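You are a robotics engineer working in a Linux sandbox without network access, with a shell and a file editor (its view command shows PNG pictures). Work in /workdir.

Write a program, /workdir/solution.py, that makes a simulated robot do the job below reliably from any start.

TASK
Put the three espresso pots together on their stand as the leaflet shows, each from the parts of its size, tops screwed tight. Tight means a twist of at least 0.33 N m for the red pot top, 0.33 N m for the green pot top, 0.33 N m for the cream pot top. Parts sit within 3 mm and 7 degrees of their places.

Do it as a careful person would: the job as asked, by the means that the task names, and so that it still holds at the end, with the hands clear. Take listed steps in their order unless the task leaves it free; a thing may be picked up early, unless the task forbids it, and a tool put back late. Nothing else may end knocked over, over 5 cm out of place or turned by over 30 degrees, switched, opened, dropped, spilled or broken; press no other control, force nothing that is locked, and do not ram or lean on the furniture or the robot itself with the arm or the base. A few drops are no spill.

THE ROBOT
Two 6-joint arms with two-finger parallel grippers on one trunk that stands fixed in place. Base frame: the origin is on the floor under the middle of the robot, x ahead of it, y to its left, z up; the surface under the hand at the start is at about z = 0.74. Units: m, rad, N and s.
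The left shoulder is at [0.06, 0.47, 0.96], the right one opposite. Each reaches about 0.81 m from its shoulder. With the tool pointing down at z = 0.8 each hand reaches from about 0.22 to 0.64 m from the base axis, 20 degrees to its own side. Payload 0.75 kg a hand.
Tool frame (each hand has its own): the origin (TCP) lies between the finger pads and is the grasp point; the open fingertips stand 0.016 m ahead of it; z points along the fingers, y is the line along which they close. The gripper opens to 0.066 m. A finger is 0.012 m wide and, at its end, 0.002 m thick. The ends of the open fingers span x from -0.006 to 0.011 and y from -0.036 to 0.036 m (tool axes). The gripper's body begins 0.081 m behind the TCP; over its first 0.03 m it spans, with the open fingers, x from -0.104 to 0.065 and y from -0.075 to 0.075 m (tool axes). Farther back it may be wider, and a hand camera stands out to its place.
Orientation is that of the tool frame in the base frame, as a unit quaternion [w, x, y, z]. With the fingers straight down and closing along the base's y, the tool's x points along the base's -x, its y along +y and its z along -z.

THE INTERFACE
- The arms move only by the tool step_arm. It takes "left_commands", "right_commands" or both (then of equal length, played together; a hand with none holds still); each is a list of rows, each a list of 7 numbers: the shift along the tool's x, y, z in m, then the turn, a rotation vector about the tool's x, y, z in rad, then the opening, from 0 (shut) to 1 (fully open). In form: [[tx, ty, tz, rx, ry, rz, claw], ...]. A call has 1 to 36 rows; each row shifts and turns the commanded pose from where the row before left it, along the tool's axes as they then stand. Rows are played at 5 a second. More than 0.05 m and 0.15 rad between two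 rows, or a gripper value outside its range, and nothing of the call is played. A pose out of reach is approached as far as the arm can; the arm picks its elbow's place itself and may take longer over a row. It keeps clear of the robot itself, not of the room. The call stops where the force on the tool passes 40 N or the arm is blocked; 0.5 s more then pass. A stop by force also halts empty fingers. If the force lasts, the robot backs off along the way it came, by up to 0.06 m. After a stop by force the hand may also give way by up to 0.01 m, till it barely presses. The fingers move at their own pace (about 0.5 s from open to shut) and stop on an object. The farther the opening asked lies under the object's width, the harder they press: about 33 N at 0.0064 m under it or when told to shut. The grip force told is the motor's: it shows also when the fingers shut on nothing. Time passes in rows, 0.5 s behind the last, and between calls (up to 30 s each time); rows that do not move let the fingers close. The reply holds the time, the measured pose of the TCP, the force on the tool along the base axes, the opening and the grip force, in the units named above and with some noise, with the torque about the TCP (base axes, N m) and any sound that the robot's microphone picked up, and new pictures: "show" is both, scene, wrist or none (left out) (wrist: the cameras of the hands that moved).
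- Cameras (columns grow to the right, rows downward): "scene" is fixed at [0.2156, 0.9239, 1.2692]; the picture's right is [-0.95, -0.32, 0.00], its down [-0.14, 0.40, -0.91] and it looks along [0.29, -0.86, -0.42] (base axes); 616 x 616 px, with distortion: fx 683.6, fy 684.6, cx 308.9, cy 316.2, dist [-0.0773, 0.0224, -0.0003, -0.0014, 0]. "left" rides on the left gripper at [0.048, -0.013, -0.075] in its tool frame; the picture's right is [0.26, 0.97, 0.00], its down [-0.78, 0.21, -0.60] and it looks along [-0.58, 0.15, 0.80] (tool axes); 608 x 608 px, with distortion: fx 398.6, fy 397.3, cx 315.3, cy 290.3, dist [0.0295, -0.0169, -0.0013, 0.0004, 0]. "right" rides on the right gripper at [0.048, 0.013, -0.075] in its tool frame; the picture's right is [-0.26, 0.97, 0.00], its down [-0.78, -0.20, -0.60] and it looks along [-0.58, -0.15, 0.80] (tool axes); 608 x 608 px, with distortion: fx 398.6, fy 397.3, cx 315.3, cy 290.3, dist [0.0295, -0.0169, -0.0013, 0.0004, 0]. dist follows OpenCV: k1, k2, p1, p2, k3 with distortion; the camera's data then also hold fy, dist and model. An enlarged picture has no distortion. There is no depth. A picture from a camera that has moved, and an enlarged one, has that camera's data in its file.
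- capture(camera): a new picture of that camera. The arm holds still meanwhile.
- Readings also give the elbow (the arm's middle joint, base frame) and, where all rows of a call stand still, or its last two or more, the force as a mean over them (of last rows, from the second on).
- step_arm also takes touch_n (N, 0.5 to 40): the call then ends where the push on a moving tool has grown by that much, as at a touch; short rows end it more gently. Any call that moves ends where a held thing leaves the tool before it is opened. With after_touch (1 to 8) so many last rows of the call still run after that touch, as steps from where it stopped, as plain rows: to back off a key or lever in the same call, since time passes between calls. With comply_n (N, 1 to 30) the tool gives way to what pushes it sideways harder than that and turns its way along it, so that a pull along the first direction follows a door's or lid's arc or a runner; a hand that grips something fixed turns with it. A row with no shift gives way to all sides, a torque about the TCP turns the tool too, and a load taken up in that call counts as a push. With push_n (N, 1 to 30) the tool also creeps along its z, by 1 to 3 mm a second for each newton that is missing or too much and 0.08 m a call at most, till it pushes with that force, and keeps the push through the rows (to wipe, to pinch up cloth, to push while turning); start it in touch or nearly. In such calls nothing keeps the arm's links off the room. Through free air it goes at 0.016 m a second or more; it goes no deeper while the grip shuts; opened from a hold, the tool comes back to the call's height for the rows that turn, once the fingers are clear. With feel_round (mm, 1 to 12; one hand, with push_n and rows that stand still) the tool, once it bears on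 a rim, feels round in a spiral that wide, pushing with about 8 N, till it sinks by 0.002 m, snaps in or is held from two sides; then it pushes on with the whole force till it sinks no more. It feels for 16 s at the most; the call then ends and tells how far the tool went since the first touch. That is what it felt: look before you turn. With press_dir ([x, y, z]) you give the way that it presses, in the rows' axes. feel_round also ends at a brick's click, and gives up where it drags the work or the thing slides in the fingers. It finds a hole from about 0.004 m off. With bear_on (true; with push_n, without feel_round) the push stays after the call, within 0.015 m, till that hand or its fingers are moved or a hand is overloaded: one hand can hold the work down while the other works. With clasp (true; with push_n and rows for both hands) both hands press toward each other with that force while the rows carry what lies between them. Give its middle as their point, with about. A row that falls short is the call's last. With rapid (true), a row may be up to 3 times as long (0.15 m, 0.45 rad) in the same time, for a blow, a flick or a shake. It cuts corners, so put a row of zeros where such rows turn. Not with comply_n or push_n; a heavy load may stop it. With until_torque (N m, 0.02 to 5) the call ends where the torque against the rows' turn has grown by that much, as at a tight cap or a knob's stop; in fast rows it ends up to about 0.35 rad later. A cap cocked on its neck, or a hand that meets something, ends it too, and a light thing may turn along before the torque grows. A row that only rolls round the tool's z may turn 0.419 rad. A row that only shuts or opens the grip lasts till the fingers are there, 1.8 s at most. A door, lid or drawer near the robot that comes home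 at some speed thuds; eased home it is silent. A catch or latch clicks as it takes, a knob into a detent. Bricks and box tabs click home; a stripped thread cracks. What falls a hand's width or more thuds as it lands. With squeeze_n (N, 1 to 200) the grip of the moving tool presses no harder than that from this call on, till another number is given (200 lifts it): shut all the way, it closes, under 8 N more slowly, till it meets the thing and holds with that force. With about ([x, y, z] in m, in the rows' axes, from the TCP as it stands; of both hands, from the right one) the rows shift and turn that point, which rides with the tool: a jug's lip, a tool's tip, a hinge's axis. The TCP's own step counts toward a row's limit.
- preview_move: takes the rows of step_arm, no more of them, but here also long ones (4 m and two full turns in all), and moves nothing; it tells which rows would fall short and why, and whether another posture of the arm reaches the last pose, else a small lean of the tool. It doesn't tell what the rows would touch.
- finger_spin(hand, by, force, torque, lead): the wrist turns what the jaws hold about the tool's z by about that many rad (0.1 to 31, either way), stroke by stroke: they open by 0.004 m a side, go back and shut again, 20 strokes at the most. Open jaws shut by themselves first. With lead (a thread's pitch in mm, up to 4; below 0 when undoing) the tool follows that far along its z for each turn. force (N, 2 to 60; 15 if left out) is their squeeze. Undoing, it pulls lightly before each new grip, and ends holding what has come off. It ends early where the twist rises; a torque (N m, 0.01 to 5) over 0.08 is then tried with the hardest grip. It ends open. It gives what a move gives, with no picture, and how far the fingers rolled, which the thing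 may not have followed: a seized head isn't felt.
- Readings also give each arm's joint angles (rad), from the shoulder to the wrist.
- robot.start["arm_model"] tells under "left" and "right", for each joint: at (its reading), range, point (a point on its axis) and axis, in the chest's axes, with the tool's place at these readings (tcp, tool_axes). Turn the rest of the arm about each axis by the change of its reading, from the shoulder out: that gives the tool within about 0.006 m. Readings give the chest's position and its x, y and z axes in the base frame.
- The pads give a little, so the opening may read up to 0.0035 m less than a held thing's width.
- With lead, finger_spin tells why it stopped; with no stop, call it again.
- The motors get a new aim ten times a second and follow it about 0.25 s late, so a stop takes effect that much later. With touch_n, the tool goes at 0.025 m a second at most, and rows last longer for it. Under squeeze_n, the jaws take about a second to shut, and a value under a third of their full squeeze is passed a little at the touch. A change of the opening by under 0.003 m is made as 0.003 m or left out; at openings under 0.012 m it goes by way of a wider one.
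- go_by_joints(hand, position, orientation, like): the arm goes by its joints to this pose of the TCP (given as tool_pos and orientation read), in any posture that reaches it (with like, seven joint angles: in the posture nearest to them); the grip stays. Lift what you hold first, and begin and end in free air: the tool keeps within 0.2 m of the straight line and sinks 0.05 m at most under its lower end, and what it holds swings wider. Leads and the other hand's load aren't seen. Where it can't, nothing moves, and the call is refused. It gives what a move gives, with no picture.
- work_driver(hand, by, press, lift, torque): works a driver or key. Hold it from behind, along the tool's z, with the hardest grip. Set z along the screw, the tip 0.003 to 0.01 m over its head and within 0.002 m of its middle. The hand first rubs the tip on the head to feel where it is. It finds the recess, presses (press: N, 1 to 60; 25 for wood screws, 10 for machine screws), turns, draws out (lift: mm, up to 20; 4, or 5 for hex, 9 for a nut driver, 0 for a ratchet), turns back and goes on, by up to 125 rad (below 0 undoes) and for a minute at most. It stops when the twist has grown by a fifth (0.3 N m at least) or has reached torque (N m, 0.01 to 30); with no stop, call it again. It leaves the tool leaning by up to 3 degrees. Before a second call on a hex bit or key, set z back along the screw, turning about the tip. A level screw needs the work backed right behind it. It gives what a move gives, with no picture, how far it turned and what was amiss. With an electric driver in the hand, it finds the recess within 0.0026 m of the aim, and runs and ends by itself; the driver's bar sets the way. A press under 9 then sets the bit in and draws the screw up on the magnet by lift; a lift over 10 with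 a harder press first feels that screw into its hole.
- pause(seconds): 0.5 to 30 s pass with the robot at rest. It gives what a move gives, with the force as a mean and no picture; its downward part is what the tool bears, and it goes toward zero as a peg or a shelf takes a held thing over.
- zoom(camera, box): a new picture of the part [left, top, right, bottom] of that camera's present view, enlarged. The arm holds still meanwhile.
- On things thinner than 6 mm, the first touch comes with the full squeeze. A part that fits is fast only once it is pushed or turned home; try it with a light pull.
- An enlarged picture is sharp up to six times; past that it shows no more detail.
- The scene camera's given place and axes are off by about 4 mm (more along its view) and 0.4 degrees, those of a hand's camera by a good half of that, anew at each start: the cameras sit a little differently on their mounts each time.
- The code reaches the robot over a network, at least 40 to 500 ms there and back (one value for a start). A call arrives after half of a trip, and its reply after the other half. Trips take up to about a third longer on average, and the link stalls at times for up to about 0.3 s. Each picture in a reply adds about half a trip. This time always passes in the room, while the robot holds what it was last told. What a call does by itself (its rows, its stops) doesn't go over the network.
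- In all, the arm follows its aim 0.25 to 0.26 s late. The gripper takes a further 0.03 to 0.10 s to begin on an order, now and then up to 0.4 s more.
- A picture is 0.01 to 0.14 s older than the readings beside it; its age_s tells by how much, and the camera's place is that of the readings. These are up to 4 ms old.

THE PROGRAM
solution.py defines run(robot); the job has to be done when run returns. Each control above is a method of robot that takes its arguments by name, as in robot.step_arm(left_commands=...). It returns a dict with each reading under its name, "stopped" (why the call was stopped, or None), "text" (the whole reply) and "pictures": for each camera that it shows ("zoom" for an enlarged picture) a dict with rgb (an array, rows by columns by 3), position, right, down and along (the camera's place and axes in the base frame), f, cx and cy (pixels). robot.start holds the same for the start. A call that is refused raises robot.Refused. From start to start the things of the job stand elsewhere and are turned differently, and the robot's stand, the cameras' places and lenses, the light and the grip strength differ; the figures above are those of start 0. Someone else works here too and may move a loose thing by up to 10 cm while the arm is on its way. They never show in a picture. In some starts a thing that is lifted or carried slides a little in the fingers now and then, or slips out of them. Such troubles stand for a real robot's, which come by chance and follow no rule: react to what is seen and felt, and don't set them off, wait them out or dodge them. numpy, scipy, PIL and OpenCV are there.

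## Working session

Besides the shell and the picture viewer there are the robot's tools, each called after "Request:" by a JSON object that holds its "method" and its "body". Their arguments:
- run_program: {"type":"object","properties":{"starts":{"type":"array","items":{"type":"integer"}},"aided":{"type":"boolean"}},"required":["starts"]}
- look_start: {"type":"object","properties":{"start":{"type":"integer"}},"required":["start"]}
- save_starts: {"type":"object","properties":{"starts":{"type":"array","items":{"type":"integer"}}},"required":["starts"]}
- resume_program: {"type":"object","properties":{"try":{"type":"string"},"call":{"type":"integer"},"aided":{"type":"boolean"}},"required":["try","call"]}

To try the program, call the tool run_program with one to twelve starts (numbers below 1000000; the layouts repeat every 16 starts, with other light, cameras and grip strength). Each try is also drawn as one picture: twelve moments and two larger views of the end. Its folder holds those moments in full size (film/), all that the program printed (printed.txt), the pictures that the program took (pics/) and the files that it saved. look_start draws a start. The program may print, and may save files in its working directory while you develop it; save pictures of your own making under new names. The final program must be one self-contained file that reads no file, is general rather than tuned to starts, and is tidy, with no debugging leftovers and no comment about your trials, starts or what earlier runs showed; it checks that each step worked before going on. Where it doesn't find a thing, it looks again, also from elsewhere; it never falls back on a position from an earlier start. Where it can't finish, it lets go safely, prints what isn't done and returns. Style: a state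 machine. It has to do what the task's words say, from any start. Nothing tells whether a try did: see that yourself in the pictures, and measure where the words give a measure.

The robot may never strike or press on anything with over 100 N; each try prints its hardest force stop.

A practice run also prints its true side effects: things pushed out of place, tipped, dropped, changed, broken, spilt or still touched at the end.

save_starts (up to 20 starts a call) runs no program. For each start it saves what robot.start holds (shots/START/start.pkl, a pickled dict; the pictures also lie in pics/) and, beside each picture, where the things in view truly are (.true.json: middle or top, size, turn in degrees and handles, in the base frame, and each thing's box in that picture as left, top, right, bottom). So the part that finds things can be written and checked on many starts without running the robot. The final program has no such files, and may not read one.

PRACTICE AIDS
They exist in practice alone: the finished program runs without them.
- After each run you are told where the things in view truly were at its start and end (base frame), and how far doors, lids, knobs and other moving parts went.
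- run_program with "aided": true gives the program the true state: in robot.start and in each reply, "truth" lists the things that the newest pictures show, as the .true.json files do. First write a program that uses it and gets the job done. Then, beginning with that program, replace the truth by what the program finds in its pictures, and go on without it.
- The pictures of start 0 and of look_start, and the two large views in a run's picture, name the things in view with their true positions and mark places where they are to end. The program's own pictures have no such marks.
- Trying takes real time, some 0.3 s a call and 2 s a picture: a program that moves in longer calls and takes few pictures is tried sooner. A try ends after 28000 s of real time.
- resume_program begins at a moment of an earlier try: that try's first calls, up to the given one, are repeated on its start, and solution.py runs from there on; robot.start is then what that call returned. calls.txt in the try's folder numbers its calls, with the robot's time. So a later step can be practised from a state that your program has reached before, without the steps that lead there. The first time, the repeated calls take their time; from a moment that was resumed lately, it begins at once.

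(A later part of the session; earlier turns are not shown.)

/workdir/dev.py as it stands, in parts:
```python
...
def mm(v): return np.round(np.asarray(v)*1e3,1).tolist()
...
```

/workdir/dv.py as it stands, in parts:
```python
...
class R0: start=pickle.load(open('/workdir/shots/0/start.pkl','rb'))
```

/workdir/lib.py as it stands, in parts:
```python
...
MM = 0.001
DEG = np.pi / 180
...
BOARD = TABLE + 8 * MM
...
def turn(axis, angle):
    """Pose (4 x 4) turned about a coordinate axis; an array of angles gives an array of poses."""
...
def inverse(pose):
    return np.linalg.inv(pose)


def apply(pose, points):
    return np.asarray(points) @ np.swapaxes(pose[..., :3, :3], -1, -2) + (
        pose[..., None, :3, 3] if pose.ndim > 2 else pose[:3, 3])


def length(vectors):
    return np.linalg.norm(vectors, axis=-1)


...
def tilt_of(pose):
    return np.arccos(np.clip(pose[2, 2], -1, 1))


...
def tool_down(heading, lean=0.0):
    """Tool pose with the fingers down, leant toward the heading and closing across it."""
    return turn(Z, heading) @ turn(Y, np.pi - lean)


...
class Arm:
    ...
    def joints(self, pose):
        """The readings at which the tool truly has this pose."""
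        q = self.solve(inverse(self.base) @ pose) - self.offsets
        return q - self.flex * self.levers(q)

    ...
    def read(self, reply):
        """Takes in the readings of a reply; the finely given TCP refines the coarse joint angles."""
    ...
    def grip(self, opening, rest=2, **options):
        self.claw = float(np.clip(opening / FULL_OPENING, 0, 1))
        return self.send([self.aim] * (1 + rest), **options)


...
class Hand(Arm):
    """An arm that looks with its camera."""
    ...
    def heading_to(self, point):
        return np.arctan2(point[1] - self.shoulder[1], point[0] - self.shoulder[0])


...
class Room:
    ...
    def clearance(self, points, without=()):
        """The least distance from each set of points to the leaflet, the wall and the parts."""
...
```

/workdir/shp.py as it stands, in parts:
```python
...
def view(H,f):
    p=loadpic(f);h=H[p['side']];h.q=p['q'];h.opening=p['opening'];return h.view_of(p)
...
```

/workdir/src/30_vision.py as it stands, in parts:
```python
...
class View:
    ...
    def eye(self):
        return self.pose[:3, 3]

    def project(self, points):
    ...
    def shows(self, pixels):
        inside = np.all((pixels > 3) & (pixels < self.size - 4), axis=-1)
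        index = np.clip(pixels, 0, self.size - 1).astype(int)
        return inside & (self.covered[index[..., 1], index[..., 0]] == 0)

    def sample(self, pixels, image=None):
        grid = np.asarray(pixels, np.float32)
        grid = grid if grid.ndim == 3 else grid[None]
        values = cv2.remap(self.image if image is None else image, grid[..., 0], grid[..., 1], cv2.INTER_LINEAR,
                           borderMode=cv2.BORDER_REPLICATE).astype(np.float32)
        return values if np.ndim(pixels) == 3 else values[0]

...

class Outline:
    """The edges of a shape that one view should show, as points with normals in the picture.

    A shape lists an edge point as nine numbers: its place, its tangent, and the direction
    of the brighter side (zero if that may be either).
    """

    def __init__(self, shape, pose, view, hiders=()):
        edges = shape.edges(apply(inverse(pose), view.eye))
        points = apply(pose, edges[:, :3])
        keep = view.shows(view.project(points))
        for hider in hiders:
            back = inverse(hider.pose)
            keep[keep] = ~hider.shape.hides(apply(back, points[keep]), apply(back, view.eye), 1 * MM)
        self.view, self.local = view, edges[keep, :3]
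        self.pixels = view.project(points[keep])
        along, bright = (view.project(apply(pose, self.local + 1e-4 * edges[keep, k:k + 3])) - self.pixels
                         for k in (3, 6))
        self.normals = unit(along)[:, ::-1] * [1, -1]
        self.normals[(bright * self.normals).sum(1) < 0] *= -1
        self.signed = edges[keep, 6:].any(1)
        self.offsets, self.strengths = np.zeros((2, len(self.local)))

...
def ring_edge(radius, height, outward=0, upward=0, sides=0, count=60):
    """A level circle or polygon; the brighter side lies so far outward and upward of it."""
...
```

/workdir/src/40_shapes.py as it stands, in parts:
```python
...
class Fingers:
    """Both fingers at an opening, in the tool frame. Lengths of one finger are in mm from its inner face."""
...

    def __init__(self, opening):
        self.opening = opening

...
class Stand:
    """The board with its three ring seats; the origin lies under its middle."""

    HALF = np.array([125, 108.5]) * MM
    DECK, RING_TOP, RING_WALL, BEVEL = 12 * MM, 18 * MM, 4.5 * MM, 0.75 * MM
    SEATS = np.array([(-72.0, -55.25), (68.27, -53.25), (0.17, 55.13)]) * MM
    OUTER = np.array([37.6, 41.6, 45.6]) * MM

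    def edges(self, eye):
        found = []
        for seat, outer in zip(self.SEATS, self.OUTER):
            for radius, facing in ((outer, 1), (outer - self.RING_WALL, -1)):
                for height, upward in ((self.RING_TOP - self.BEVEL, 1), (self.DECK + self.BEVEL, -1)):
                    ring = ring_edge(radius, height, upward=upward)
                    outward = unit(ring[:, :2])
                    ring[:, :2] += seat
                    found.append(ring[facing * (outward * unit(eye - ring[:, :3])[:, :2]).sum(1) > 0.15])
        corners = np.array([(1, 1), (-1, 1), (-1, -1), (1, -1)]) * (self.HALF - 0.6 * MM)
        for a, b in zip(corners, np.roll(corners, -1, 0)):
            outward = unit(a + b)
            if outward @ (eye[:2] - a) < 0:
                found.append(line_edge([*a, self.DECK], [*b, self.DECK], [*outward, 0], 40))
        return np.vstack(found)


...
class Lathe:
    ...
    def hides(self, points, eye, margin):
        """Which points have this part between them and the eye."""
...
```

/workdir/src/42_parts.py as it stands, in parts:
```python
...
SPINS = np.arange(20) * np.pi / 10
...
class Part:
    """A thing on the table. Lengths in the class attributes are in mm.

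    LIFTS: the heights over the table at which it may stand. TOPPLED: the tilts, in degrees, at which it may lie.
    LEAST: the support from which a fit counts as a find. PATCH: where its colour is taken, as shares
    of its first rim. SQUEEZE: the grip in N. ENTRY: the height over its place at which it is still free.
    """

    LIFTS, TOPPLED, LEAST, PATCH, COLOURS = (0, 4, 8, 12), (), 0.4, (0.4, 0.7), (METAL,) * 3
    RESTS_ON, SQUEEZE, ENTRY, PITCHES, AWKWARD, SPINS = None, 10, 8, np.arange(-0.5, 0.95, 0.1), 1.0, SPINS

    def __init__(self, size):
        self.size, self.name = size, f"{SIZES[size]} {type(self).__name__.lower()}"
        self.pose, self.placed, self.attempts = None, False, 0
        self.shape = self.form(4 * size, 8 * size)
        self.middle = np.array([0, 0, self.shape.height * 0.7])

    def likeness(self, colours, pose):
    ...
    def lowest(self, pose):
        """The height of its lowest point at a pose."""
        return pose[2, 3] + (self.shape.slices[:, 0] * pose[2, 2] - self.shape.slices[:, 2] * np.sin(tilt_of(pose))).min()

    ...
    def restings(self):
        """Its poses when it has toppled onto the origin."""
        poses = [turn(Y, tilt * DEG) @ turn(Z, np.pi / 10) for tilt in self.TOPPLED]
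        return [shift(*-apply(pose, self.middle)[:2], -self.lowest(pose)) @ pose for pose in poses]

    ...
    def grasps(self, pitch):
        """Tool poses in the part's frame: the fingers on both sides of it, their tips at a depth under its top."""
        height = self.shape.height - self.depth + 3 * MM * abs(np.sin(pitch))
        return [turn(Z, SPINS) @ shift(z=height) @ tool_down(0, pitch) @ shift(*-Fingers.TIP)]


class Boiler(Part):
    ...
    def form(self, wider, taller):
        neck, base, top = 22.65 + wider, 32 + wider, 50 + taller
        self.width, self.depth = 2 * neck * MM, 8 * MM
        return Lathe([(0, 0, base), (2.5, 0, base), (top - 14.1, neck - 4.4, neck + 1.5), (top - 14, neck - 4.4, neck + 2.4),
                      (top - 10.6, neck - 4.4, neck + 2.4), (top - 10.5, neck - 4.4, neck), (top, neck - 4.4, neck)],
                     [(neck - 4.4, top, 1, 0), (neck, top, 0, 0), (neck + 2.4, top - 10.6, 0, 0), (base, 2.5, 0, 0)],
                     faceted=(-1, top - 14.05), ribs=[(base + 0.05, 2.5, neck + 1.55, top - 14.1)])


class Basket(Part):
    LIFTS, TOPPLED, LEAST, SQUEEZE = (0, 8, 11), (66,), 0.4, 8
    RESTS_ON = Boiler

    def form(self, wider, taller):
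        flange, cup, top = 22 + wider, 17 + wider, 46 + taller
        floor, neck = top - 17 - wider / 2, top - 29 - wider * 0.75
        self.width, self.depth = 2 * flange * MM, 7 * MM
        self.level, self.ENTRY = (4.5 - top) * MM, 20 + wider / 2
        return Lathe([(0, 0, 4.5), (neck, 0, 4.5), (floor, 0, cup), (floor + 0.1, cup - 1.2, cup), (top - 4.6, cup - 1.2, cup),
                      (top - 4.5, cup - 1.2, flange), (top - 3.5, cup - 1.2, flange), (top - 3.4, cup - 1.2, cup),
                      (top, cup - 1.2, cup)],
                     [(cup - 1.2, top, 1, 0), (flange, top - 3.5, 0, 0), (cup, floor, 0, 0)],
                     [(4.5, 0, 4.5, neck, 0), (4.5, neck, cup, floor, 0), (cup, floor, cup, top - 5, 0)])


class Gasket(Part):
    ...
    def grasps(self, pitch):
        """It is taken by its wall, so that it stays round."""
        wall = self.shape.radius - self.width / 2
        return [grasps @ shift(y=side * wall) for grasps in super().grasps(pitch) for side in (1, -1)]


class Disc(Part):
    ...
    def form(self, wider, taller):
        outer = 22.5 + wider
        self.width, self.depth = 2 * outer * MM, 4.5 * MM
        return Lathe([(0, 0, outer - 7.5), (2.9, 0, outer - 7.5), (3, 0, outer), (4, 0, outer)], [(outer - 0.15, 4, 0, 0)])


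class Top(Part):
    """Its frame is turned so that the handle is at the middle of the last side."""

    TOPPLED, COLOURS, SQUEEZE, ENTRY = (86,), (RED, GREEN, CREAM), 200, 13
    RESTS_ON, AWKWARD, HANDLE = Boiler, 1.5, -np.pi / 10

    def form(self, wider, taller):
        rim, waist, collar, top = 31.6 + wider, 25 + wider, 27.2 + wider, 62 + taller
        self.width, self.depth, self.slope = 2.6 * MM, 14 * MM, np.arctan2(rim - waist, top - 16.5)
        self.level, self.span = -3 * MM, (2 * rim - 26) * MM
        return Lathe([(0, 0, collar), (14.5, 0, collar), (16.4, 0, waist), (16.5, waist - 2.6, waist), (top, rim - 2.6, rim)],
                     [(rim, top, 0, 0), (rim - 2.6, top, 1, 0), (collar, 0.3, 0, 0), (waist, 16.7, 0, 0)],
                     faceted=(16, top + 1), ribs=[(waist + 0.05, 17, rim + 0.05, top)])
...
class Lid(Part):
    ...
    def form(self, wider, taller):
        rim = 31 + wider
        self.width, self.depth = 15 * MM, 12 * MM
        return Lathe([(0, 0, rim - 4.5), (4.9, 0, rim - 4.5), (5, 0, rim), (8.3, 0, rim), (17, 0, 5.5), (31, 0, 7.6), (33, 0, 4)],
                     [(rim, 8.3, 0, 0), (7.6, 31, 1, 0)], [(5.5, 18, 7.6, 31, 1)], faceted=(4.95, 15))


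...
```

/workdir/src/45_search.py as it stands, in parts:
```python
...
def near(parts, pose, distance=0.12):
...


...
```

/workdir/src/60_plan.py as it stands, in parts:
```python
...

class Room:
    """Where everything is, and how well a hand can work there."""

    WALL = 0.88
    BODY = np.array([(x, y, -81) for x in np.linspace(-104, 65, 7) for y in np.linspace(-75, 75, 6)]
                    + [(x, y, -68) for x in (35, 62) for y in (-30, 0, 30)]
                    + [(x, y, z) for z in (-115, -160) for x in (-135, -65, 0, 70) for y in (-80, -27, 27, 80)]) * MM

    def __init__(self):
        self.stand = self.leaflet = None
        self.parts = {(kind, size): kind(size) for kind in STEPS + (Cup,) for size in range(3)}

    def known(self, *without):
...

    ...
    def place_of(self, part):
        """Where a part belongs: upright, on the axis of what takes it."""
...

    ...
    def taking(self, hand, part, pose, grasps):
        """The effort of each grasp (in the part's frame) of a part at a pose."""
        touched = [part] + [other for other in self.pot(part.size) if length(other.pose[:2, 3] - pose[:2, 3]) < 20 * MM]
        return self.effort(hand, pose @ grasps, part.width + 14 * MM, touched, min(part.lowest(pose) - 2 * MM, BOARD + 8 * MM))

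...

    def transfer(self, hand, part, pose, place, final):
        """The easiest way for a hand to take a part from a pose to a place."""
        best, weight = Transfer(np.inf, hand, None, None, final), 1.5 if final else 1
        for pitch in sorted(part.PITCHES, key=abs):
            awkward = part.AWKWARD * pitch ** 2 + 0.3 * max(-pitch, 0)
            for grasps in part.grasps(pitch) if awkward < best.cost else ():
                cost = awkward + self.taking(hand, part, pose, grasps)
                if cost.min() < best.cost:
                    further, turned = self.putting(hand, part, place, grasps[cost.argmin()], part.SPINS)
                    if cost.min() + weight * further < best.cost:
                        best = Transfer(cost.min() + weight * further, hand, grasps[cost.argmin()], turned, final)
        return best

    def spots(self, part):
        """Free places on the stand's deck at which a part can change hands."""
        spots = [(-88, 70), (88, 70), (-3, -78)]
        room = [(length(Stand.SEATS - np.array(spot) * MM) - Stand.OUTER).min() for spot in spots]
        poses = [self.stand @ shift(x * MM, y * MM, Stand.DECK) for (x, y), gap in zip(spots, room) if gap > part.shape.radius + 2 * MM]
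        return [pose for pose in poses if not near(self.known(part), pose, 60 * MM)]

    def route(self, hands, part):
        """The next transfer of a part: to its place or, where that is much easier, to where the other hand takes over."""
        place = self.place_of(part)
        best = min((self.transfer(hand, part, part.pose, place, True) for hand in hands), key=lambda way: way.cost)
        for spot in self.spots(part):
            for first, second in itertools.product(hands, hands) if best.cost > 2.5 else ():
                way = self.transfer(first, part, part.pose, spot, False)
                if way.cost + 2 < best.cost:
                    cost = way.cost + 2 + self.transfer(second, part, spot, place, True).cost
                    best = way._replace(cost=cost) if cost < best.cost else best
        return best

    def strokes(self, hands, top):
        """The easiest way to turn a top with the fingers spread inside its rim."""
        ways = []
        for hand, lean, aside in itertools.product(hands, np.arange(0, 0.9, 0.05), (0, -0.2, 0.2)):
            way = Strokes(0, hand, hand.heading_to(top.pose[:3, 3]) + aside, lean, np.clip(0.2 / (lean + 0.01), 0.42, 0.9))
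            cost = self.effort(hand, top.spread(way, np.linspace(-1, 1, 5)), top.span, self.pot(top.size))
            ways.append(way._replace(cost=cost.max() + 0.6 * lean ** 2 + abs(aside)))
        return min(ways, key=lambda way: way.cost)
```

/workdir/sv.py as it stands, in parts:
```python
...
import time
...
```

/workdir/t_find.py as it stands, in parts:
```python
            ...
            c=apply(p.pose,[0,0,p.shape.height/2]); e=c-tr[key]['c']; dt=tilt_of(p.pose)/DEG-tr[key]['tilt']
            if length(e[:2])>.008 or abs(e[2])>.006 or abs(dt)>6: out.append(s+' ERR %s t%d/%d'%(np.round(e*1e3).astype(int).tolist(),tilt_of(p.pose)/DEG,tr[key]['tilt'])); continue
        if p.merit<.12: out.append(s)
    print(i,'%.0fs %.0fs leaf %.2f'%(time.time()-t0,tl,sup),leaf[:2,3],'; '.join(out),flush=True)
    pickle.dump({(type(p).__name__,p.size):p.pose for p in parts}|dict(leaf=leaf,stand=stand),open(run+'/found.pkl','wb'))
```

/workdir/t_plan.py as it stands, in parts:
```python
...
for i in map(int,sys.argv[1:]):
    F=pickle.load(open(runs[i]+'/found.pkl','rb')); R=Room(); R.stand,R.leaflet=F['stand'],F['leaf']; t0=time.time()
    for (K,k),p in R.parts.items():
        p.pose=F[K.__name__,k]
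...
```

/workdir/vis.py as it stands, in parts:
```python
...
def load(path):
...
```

View /workdir/v/a.png

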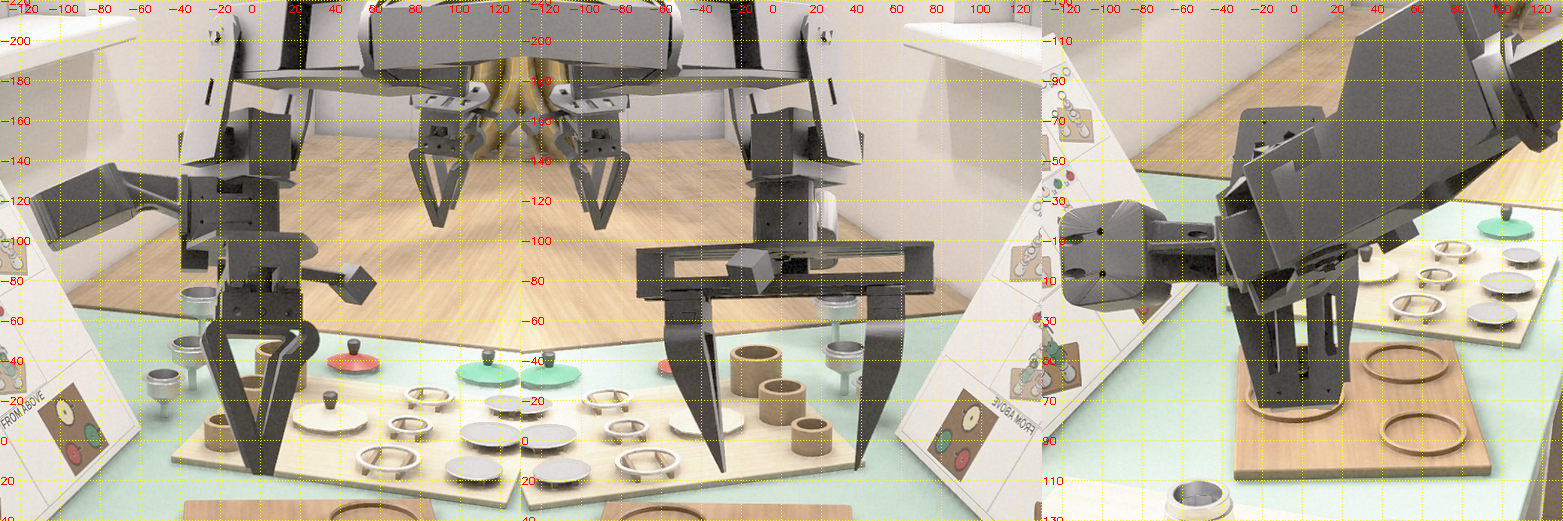

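```bash
cd /workdir && python3 - <<'EOF'
s=open('src/60_plan.py').read()
a=s.index('    BODY = '); b=s.index('    def __init__')
s=s[:a]+'''    BODY = np.vstack([box_points((-24, 30), (-76, 76), (-104, -72)), box_points((45, 65), (-26, 26), (-92, -67)),
                      box_points((-110, -45), (-30, 30), (-142, -92)), box_points((-38, 36), (-38, 38), (-220, -125))])

'''+s[b:]
s=s.replace('''class Room:''','''def box_points(*spans):
    """Points on the faces of a box given in mm."""
    axes = [np.linspace(low, high, int((high - low) / 28) + 2) for low, high in spans]
    return np.array([point for point in itertools.product(*axes) if any(map(tuple.__contains__, spans, point))]) * MM


class Room:''')
s=s.replace("        self.stand = self.leaflet = None\n","        self.stand, self.leaflet, self.bare = None, None, []\n")
s=s.replace("def transfer(self, hand, part, pose, place, final):","def transfer(self, hand, part, pose, place, final, spins):").replace("grasps[cost.argmin()], part.SPINS)","grasps[cost.argmin()], spins)")
a=s.index('    def spots('); b=s.index('    def strokes')
s=s[:a]+'''    def spots(self, part):
        """Free places, on the stand's deck or the bare table, at which a part can be set down on its way."""
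        found = [self.stand @ shift(x, y, Stand.DECK) for x, y in Stand.SPOTS if tilt_of(part.pose) < 45 * DEG
                 and (length(Stand.SEATS - (x, y)) - Stand.OUTER).min() > part.shape.radius + 2 * MM]
        found = [pose for pose in found if not near(self.known(part), pose, 60 * MM)]
        for pose in self.bare:
            if len(found) < 8 and all(length(pose[:2, 3] - other[:2, 3]) > 0.07 for other in found):
                found += [] if near(self.known(part), pose, 0.11) else [pose]
        return found

    def route(self, hands, part):
        """The next transfer of a part: to its place or, where that is much easier, to a spot for a new grip."""
        place = self.place_of(part)
        best = min((self.transfer(hand, part, part.pose, place, True, part.SPINS) for hand in hands), key=lambda way: way.cost)
        stops = [(spot, part.SPINS) for spot in self.spots(part)]
        if tilt_of(part.pose) > 45 * DEG:
            stops += [(spot @ turn(Z, spin) @ part.restings()[0], [0]) for spot, _ in stops[:4] for spin in SPINS[::2]]
        for stop, spins in stops if best.cost > self.DETOUR + 0.5 else ():
            way = min((self.transfer(hand, part, part.pose, stop, False, spins) for hand in hands), key=lambda way: way.cost)
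            for hand in hands if way.cost + self.DETOUR < best.cost else ():
                cost = way.cost + self.DETOUR + self.transfer(hand, part, way.place, place, True, part.SPINS).cost
                best = way._replace(cost=cost) if cost < best.cost else best
        return best

'''+s[b:]
s=s.replace("    WALL = 0.88\n","    WALL, DETOUR = 0.88, 1.8\n")
s=s.replace("min(part.lowest(pose) - 2 * MM, BOARD + 8 * MM))","min(part.lowest(pose) - 2 * MM, BOARD + 8 * MM))")
s=s.replace("part.AWKWARD * pitch ** 2 + 0.3 * max(-pitch, 0)","part.AWKWARD * pitch ** 2 + 0.2 * max(-pitch, 0)")
open('src/60_plan.py','w').write(s)
s=open('src/40_shapes.py').read()
s=s.replace("    OUTER = np","    SPOTS = np.array([(-88, 70), (88, 70), (-3, -78)]) * MM\n    OUTER = np")
open('src/40_shapes.py','w').write(s)
s=open('src/42_parts.py').read()
s=s.replace('''        """Tool poses in the part's frame: the fingers on both sides of it, their tips at a depth under its top."""
        height = self.shape.height - self.depth + 3 * MM * abs(np.sin(pitch))
        return [turn(Z, SPINS) @ shift(z=height) @ tool_down(0, pitch) @ shift(*-Fingers.TIP)]''','''        """Sets of like tool poses in the part's frame. The pads touch it at a depth under its top, a bite behind their tips."""
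        pad = Fingers.TIP + [2 * MM * np.sin(2 * pitch), 0, -self.bite]
        return [turn(Z, SPINS) @ shift(z=self.shape.height - self.depth) @ tool_down(0, pitch) @ shift(*-pad)]''')
s=s.replace("self.width, self.depth = 2 * neck * MM, 8 * MM","self.width, self.depth, self.bite = 2 * neck * MM, 2.5 * MM, 5.5 * MM")
s=s.replace("self.width, self.depth = 2 * flange * MM, 7 * MM","self.width, self.depth, self.bite = 2 * flange * MM, 4 * MM, 3.3 * MM")
s=s.replace("self.width, self.depth = 2 * outer * MM, 4.5 * MM","self.width, self.depth, self.bite = 2 * outer * MM, 0.5 * MM, 3.3 * MM")
s=s.replace("self.width, self.depth = 15 * MM, 12 * MM","self.width, self.depth, self.bite = 15 * MM, 4 * MM, 7 * MM")
s=s.replace('''        wall = self.shape.radius - self.width / 2
        return [grasps @ shift(y=side * wall) for grasps in super().grasps(pitch) for side in (1, -1)]''','''        wall, height = self.shape.radius - self.width / 2, (0.8 + 3.5 * abs(np.sin(pitch))) * MM
        return [turn(Z, SPINS) @ shift(z=height) @ tool_down(0, pitch) @ shift(y=side * wall) @ shift(*-Fingers.TIP) for side in (1, -1)]''')
s=s.replace("np.arange(-0.5, 0.95, 0.1), 1.0, SPINS","np.arange(-8, 11) / 10, 1.0, SPINS")
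s=s.replace("    RESTS_ON = Boiler\n","    RESTS_ON, PITCHES, AWKWARD = Boiler, np.arange(-18, 19) / 10, 0.7\n")
s=s.replace("RESTS_ON, AWKWARD, HANDLE = Boiler, 1.5,","RESTS_ON, PITCHES, AWKWARD, HANDLE = Boiler, np.arange(-8, 9) / 10, 2.0,")
s=s.replace("BROWN = ","MINT = (-0.45, -0.04), (-0.3, 0.02)\nBROWN = ")
open('src/42_parts.py','w').write(s)
s=open('src/45_search.py').read()
s+='''

def is_bare(view, pose, hiders=()):
    """The share of a round patch of the table that the view shows, and the share of that which has the table's colour."""
    points = apply(pose, np.vstack([ring_edge(radius * MM, 0, count=radius)[:, :3] for radius in (6, 14, 22, 30, 38, 46)]))
    pixels = view.project(points)
    shown = view.shows(pixels) & ~hidden(points, view.eye, hiders)
    colours = view.sample(pixels)[shown] + 1
    hue, (low, high) = np.log(colours[:, ::2] / colours[:, 1:2]), np.transpose(MINT)
    return shown.mean(), ((hue > low) & (hue < high)).all(1).sum() / max(shown.sum(), 1)


def bare_spots(views):
    """Places on the bare table, the easiest to reach first."""
    places = sorted(itertools.product(np.arange(0.31, 0.66, 0.02), np.arange(-0.5, 0.51, 0.02)),
                    key=lambda place: abs(place[1]) + 0.5 * abs(place[0] - 0.4))
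    found = []
    for pose in (shift(x, y, TABLE) for x, y in places):
        steepest = sorted(views, key=lambda view: length(view.eye[:2] - pose[:2, 3]))[:6]
        verdicts = [bare for shown, bare in (is_bare(view, pose) for view in steepest) if shown > 0.9]
        found += [pose] if verdicts and min(verdicts) > 0.97 else []
    return found
'''
open('src/45_search.py','w').write(s)
s=open('src/30_vision.py').read()
s=s.replace('''        for hider in hiders:
            back = inverse(hider.pose)
            keep[keep] = ~hider.shape.hides(apply(back, points[keep]), apply(back, view.eye), 1 * MM)
''','''        keep[keep] = ~hidden(points[keep], view.eye, hiders)
''')
s=s.replace('''class Outline:''','''def hidden(points, eye, hiders):
    found = np.zeros(len(points), bool)
    for hider in hiders:
        back = inverse(hider.pose)
        found |= hider.shape.hides(apply(back, points), apply(back, eye), 1 * MM)
    return found


class Outline:''')
open('src/30_vision.py','w').write(s)
s=open('t_find.py').read()
s=s.replace("dict(leaf=leaf,stand=stand)","dict(leaf=leaf,stand=stand,bare=bare)").replace("    out=[]\n","    t1=time.time(); bare=bare_spots(V); out=['bare %d %.1fs %s'%(len(bare),time.time()-t1,bare[0][:2,3])]\n").replace(" or abs(e[2])>.006","")
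open('t_find.py','w').write(s)
s=open('t_plan.py').read()
s=s.replace("t0=time.time()\n","t0=time.time(); R.bare=F['bare']\n",1)
open('t_plan.py','w').write(s)
EOF
./build.sh; ./both.sh t_find.py | cut -c1-200; ./both.sh t_plan.py
```

```text
0 29s 1s leaf 0.74 [ 0.727 -0.078] bare 64 1.3s [0.37 0.1 ]
1 25s 1s leaf 0.73 [0.68  0.159] bare 83 1.2s [0.59 0.02]
2 29s 1s leaf 0.79 [0.659 0.01 ] bare 54 1.3s [ 0.31 -0.08]; MISS medium cup
3 27s 1s leaf 0.86 [ 0.656 -0.078] bare 75 1.3s [0.31 0.04]; MISS large cup
4 28s 1s leaf 0.78 [ 0.656 -0.04 ] bare 46 1.2s [0.39 0.1 ]
5 39s 1s leaf 0.80 [ 0.647 -0.018] bare 61 1.3s [0.31 0.  ]; bas1 0.06 ERR [-5, 3, 0] t67/75; top1 0.04
6 29s 1s leaf 0.84 [ 0.705 -0.063] bare 118 1.3s [0.39 0.  ]; MISS medium cup
7 29s 2s leaf 0.89 [0.779 0.103] bare 76 1.4s [0.39 0.  ]; bas0 0.20 ERR [-7, 7, 7] t1/0
8 51s 1s leaf 0.72 [ 0.681 -0.035] bare 5 1.2s [ 0.65 -0.1 ]; MISS small basket; top2 0.07
9 28s 1s leaf 0.81 [ 0.778 -0.017] bare 31 1.3s [0.39 0.  ]; top0 0.09
10 27s 1s leaf 0.77 [ 0.694 -0.09 ] bare 112 1.3s [0.35 0.  ]
11 41s 1s leaf 0.85 [0.741 0.041] bare 39 1.2s [ 0.35 -0.02]; bas2 0.04
12 26s 1s leaf 0.84 [ 0.667 -0.044] bare 65 1.3s [0.35 0.  ]; MISS large cup
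13 27s 1s leaf 0.85 [0.688 0.045] bare 40 1.2s [0.31 0.  ]; boi2 0.10 ERR [2, 3, 2] t8/0; MISS large cup
14 29s 1s leaf 0.72 [ 0.69  -0.107] bare 39 1.3s [ 0.35 -0.02]
15 26s 1s leaf 0.79 [0.649 0.107] bare 66 1.3s [ 0.61 -0.02]; top1 0.06
0 2s Bo1!!; To1 L2.0(p0.8 q2.1 1.0) screw R0.0 l0.15 q1.28
1 4s Ba0 L1.7(p0.9 q0.9 1.9); Ba2 R1.7(p1.0 q2.1 0.9); Ga0 R2.4(p0.8 q1.5 0.8); Di0 R2.5(p0.9 q2.2 0.9); Li1 R2.0(p0.8 q0.9 1.3); Li2 R2.1(p0.9 q1.9 0.8)
2 2s Bo0!!
3 4s Ga0 R2.2(p0.0 q2.0 1.3) L0.4; Di0 R2.2(p0.1 q2.4 1.3) L0.4
4 3s Bo1 L2.8(p0.7 q1.0 1.4) R0.2; To1 L2.0(p0.1 q1.7 1.2) R0.2 screw R0.2 l0.50 q1.24
5 2s 
6 9s Bo0 L2.4(p0.1 q1.3 1.5) R0.6; Ba1 R3.0(p0.3 q1.3 1.6) L1.1; Ga1 R3.1(p0.0 q1.9 1.3) L1.3; Di1 R3.5(p0.0 q2.1 1.4) L1.7(p0.7 q1.3 0.9); To0 L2.6(p0.1 q1.9 1.3) R0.8 screw R0.5 l0.75 q1.06; To1 L1.6 screw L1.4 l0.85 q0.78; Li1 R3.0(p0.9 q1.5 0.8)
7 10s Ba0!!; Ba2 R3.1(p0.7 q1.0 1.5) L0.7; Ga0 R1.9(p0.2 q1.6 1.2) L0.1; Ga2 R2.6(p0.2 q1.3 1.2) L0.8; Di0 R2.0(p0.3 q2.1 1.3) L0.1; Di2 R2.8(p0.3 q2.0 1.3) L0.9; To1 L1.3 screw R0.7 l0.80 q0.95; To2 L1.3 screw L0.9 l0.85 q0.92; Li0 R2.1(p0.4 q1.2 1.4) L0.1; Li2 R2.9(p0.3 q1.3 1.3) L1.0
8 2s Bo1 L2.0(p0.9 q1.3 0.9); Ba1 R2.0(p1.4 q1.0 1.4); To1 L2.0(p0.1 q1.6 1.3) R0.2 screw R0.2 l0.50 q1.19
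9 9s Ba0 R3.3(p0.8 q0.9 1.6) L0.1; Ba2 R3.8(p0.8 q1.0 1.4) L1.2; Ga0 R2.0(p0.2 q1.7 1.2) L0.1; Ga2 R3.0(p0.2 q1.3 1.2) L1.2; Di0 R2.0(p0.3 q2.1 1.3) L0.1; Di2 R3.3(p0.3 q2.0 1.3) L1.5; To2 L1.6 screw L1.3 l0.85 q0.77; Li0 R2.1(p0.4 q1.2 1.4) L0.1; Li2 R3.2(p0.2 q1.2 1.5) L1.3
10 2s Bo1 L1.7(p0.8 q1.4 0.9); To1 L1.8(p0.8 q1.7 0.9) screw R0.0 l0.00 q1.30; To2 L3.0(p0.5 q1.0 1.7) R0.5 screw R0.3 l0.65 q1.18
11 7s Bo1 L3.3(p0.2 q1.2 1.6) R1.4; Ba2 R4.3(p0.5 q1.1 1.5) L0.2; To1 L3.5(p0.1 q1.3 1.3) R1.7(p0.7 q1.3 0.9) screw R1.4 l0.85 q0.77; Li1 R2.5(p0.8 q1.0 0.9)
12 2s To2 L2.1(p0.8 q1.8 0.9) screw R0.5 l0.75 q1.06
13 2s 
14 3s Bo1 R1.8(p1.0 q0.9 1.6); Bo2 R2.0(p0.9 q0.8 1.2); To1 L4.0(p0.8 q0.9 1.9) R0.0 screw R0.0 l0.05 q1.27; To2 L2.4(p0.1 q1.5 1.5) R0.6 screw R0.4 l0.70 q1.14
15 2s 
```

```bash
cd /workdir && cat > t_why.py <<'EOF'
from sv import *
runs=sorted(glob.glob('runs/038*')+glob.glob('runs/039*'),key=lambda r:int(r.split('start')[1]))
H=[Hand(R0,s) for s in('left','right')]; print(H[0].shoulder)
for i,K,k,hi in((0,Boiler,1,0),(2,Boiler,0,0),(7,Basket,0,1)):
    F=pickle.load(open(runs[i]+'/found.pkl','rb')); R=Room(); R.stand,R.leaflet=F['stand'],F['leaf']
    for (K_,k_),p in R.parts.items(): p.pose=F[K_.__name__,k_]
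    p=R.parts[K,k]; h=H[hi]; p.pose=shift(*p.pose[:3,3])@turn(Z,h.heading_to(p.pose[:3,3])); print(i,p.pose[:3,3],[(o.name,o.pose[:2,3]) for o in near(R.known(p),p.pose,.22)])
    for pitch in(.6,.7,.8,.9,1.,1.1,1.2,1.3):
        out=[]
        for a in(-.45,-.3,-.15,0,.15,.3,.45):
            G=(p.pose@turn(Z,a)@p.grasps(pitch)[0][0])[None]; q=h.joints(G)[0]; q2=h.joints(shift(z=.03)@G)[0]
            if np.isnan(q).any(): out.append('     -     '); continue
            f=R.clearance(apply(G,Fingers(p.width+.014).points()),[p])[0]; b=R.clearance(apply(G,R.BODY))[0]
            out.append('q%.2f,%.2f f%d b%d'%(q[2],q[4],f*1e3,b*1e3))
        print(' ',pitch,' | '.join(out))
EOF
python3 t_why.py; python3 -c "
import pickle
s=pickle.load(open('/workdir/shots/0/start.pkl','rb')); print(s['arm_model']['left']['range'])"
```

```text
[0.06 0.47 0.96]
0 [0.77  0.246 0.741] [('large top', array([0.622, 0.399]))]
  0.6      -      |      -      |      -      |      -      |      -      |      -      |      -     
  0.7      -      |      -      |      -      |      -      |      -      |      -      |      -     
  0.8      -      | q0.30,0.77 f72 b40 | q0.50,0.62 f66 b40 | q0.54,0.57 f61 b40 | q0.50,0.62 f57 b40 | q0.30,0.77 f54 b40 |      -     
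  0.9 q0.38,0.74 f79 b43 | q0.62,0.53 f75 b43 | q0.72,0.40 f68 b42 | q0.74,0.34 f62 b44 | q0.72,0.40 f57 b43 | q0.62,0.53 f54 b44 | q0.38,0.74 f46 b44
  1.0 q0.60,0.60 f79 b31 | q0.76,0.40 f78 b31 | q0.85,0.24 f70 b31 | q0.87,0.15 f64 b32 | q0.85,0.24 f58 b39 | q0.76,0.40 f54 b43 | q0.60,0.60 f44 b43
  1.1 q0.70,0.55 f79 b16 | q0.85,0.36 f78 b16 | q0.93,0.18 f66 b16 | q0.96,0.03 f65 b27 | q0.93,0.18 f59 b36 | q0.85,0.36 f54 b36 | q0.70,0.55 f44 b36
  1.2 q0.77,0.55 f80 b4 | q0.91,0.39 f79 b9 | q0.99,0.26 f64 b9 | q1.01,0.19 f64 b23 | q0.99,0.26 f59 b26 | q0.91,0.39 f54 b34 | q0.77,0.55 f44 b34
  1.3 q0.80,0.60 f80 b-9 | q0.94,0.47 f67 b-9 | q1.02,0.38 f63 b-3 | q1.04,0.35 f63 b8 | q1.02,0.38 f60 b6 | q0.94,0.47 f54 b22 | q0.80,0.60 f44 b22
2 [0.783 0.305 0.741] []
  0.6      -      |      -      |      -      |      -      |      -      |      -      |      -     
  0.7      -      |      -      |      -      |      -      |      -      |      -      |      -     
  0.8      -      | q0.41,0.71 f49 b41 | q0.55,0.58 f44 b31 | q0.59,0.54 f40 b23 | q0.55,0.58 f37 b16 | q0.41,0.71 f28 b8 |      -     
  0.9 q0.45,0.70 f58 b48 | q0.66,0.50 f51 b44 | q0.75,0.37 f46 b33 | q0.77,0.32 f41 b24 | q0.75,0.37 f37 b16 | q0.66,0.50 f27 b8 | q0.45,0.70 f19 b-2
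  1.0 q0.63,0.58 f60 b39 | q0.79,0.39 f53 b38 | q0.87,0.22 f47 b35 | q0.89,0.12 f42 b25 | q0.87,0.22 f37 b16 | q0.79,0.39 f27 b7 | q0.63,0.58 f18 b-4
  1.1 q0.73,0.54 f62 b24 | q0.87,0.35 f55 b24 | q0.95,0.18 f48 b27 | q0.97,0.05 f42 b28 | q0.95,0.18 f37 b16 | q0.87,0.35 f26 b5 | q0.73,0.54 f17 b-5
  1.2 q0.79,0.55 f62 b5 | q0.93,0.40 f57 b10 | q1.00,0.27 f49 b15 | q1.03,0.21 f43 b19 | q1.00,0.27 f37 b16 | q0.93,0.40 f26 b4 | q0.79,0.55 f16 b-5
  1.3 q0.81,0.60 f62 b-12 | q0.95,0.48 f58 b-6 | q1.03,0.40 f50 b6 | q1.05,0.37 f43 b7 | q1.03,0.40 f37 b7 | q0.95,0.48 f26 b4 | q0.81,0.60 f16 b-5
7 [ 0.746 -0.19   0.747] [('medium basket', array([ 0.75 , -0.278])), ('small lid', array([ 0.591, -0.165])), ('large lid', array([ 0.592, -0.253])), ('small cup', array([ 0.67 , -0.165])), ('medium cup', array([ 0.672, -0.253])), ('large cup', array([ 0.673, -0.341]))]
  0.6      -      |      -      |      -      |      -      |      -      |      -      |      -     
  0.7      -      |      -      |      -      |      -      |      -      |      -      |      -     
  0.8      -      | q0.47,0.68 f21 b18 | q0.59,0.56 f14 b18 | q0.63,0.52 f11 b18 | q0.59,0.56 f11 b18 | q0.47,0.68 f11 b18 |      -     
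  0.9 q0.51,0.68 f18 b16 | q0.69,0.49 f18 b13 | q0.78,0.36 f15 b8 | q0.80,0.30 f8 b8 | q0.78,0.36 f7 b8 | q0.69,0.49 f7 b8 | q0.51,0.68 f7 b8
  1.0 q0.67,0.57 f12 b6 | q0.82,0.38 f12 b8 | q0.90,0.21 f12 b-1 | q0.92,0.11 f7 b-1 | q0.90,0.21 f3 b-1 | q0.82,0.38 f1 b-1 | q0.67,0.57 f1 b-1
  1.1 q0.76,0.54 f5 b3 | q0.90,0.35 f5 b2 | q0.98,0.18 f5 b-2 | q1.00,0.06 f7 b-11 | q0.98,0.18 f-1 b-11 | q0.90,0.35 f-5 b-11 | q0.76,0.54 f-5 b-9
  1.2 q0.82,0.56 f0 b0 | q0.95,0.40 f0 b3 | q1.03,0.28 f3 b-3 | q1.05,0.22 f4 b-13 | q1.03,0.28 f-2 b-12 | q0.95,0.40 f-7 b-13 | q0.82,0.56 f-11 b-10
  1.3 q0.84,0.61 f-6 b-4 | q0.98,0.49 f-4 b-3 | q1.05,0.41 f-3 b-5 | q1.08,0.38 f-3 b-11 | q1.05,0.41 f-2 b-10 | q0.98,0.49 f-10 b-11 | q0.84,0.61 f-17 b-8
[[-3.05433, 3.05433], [-1.81514, 1.22173], [0.0, 0.0], [0.03491, 3.10669], [-3.05433, 3.05433], [-1.8326, 2.19911], [-3.05433, 3.05433]]
```

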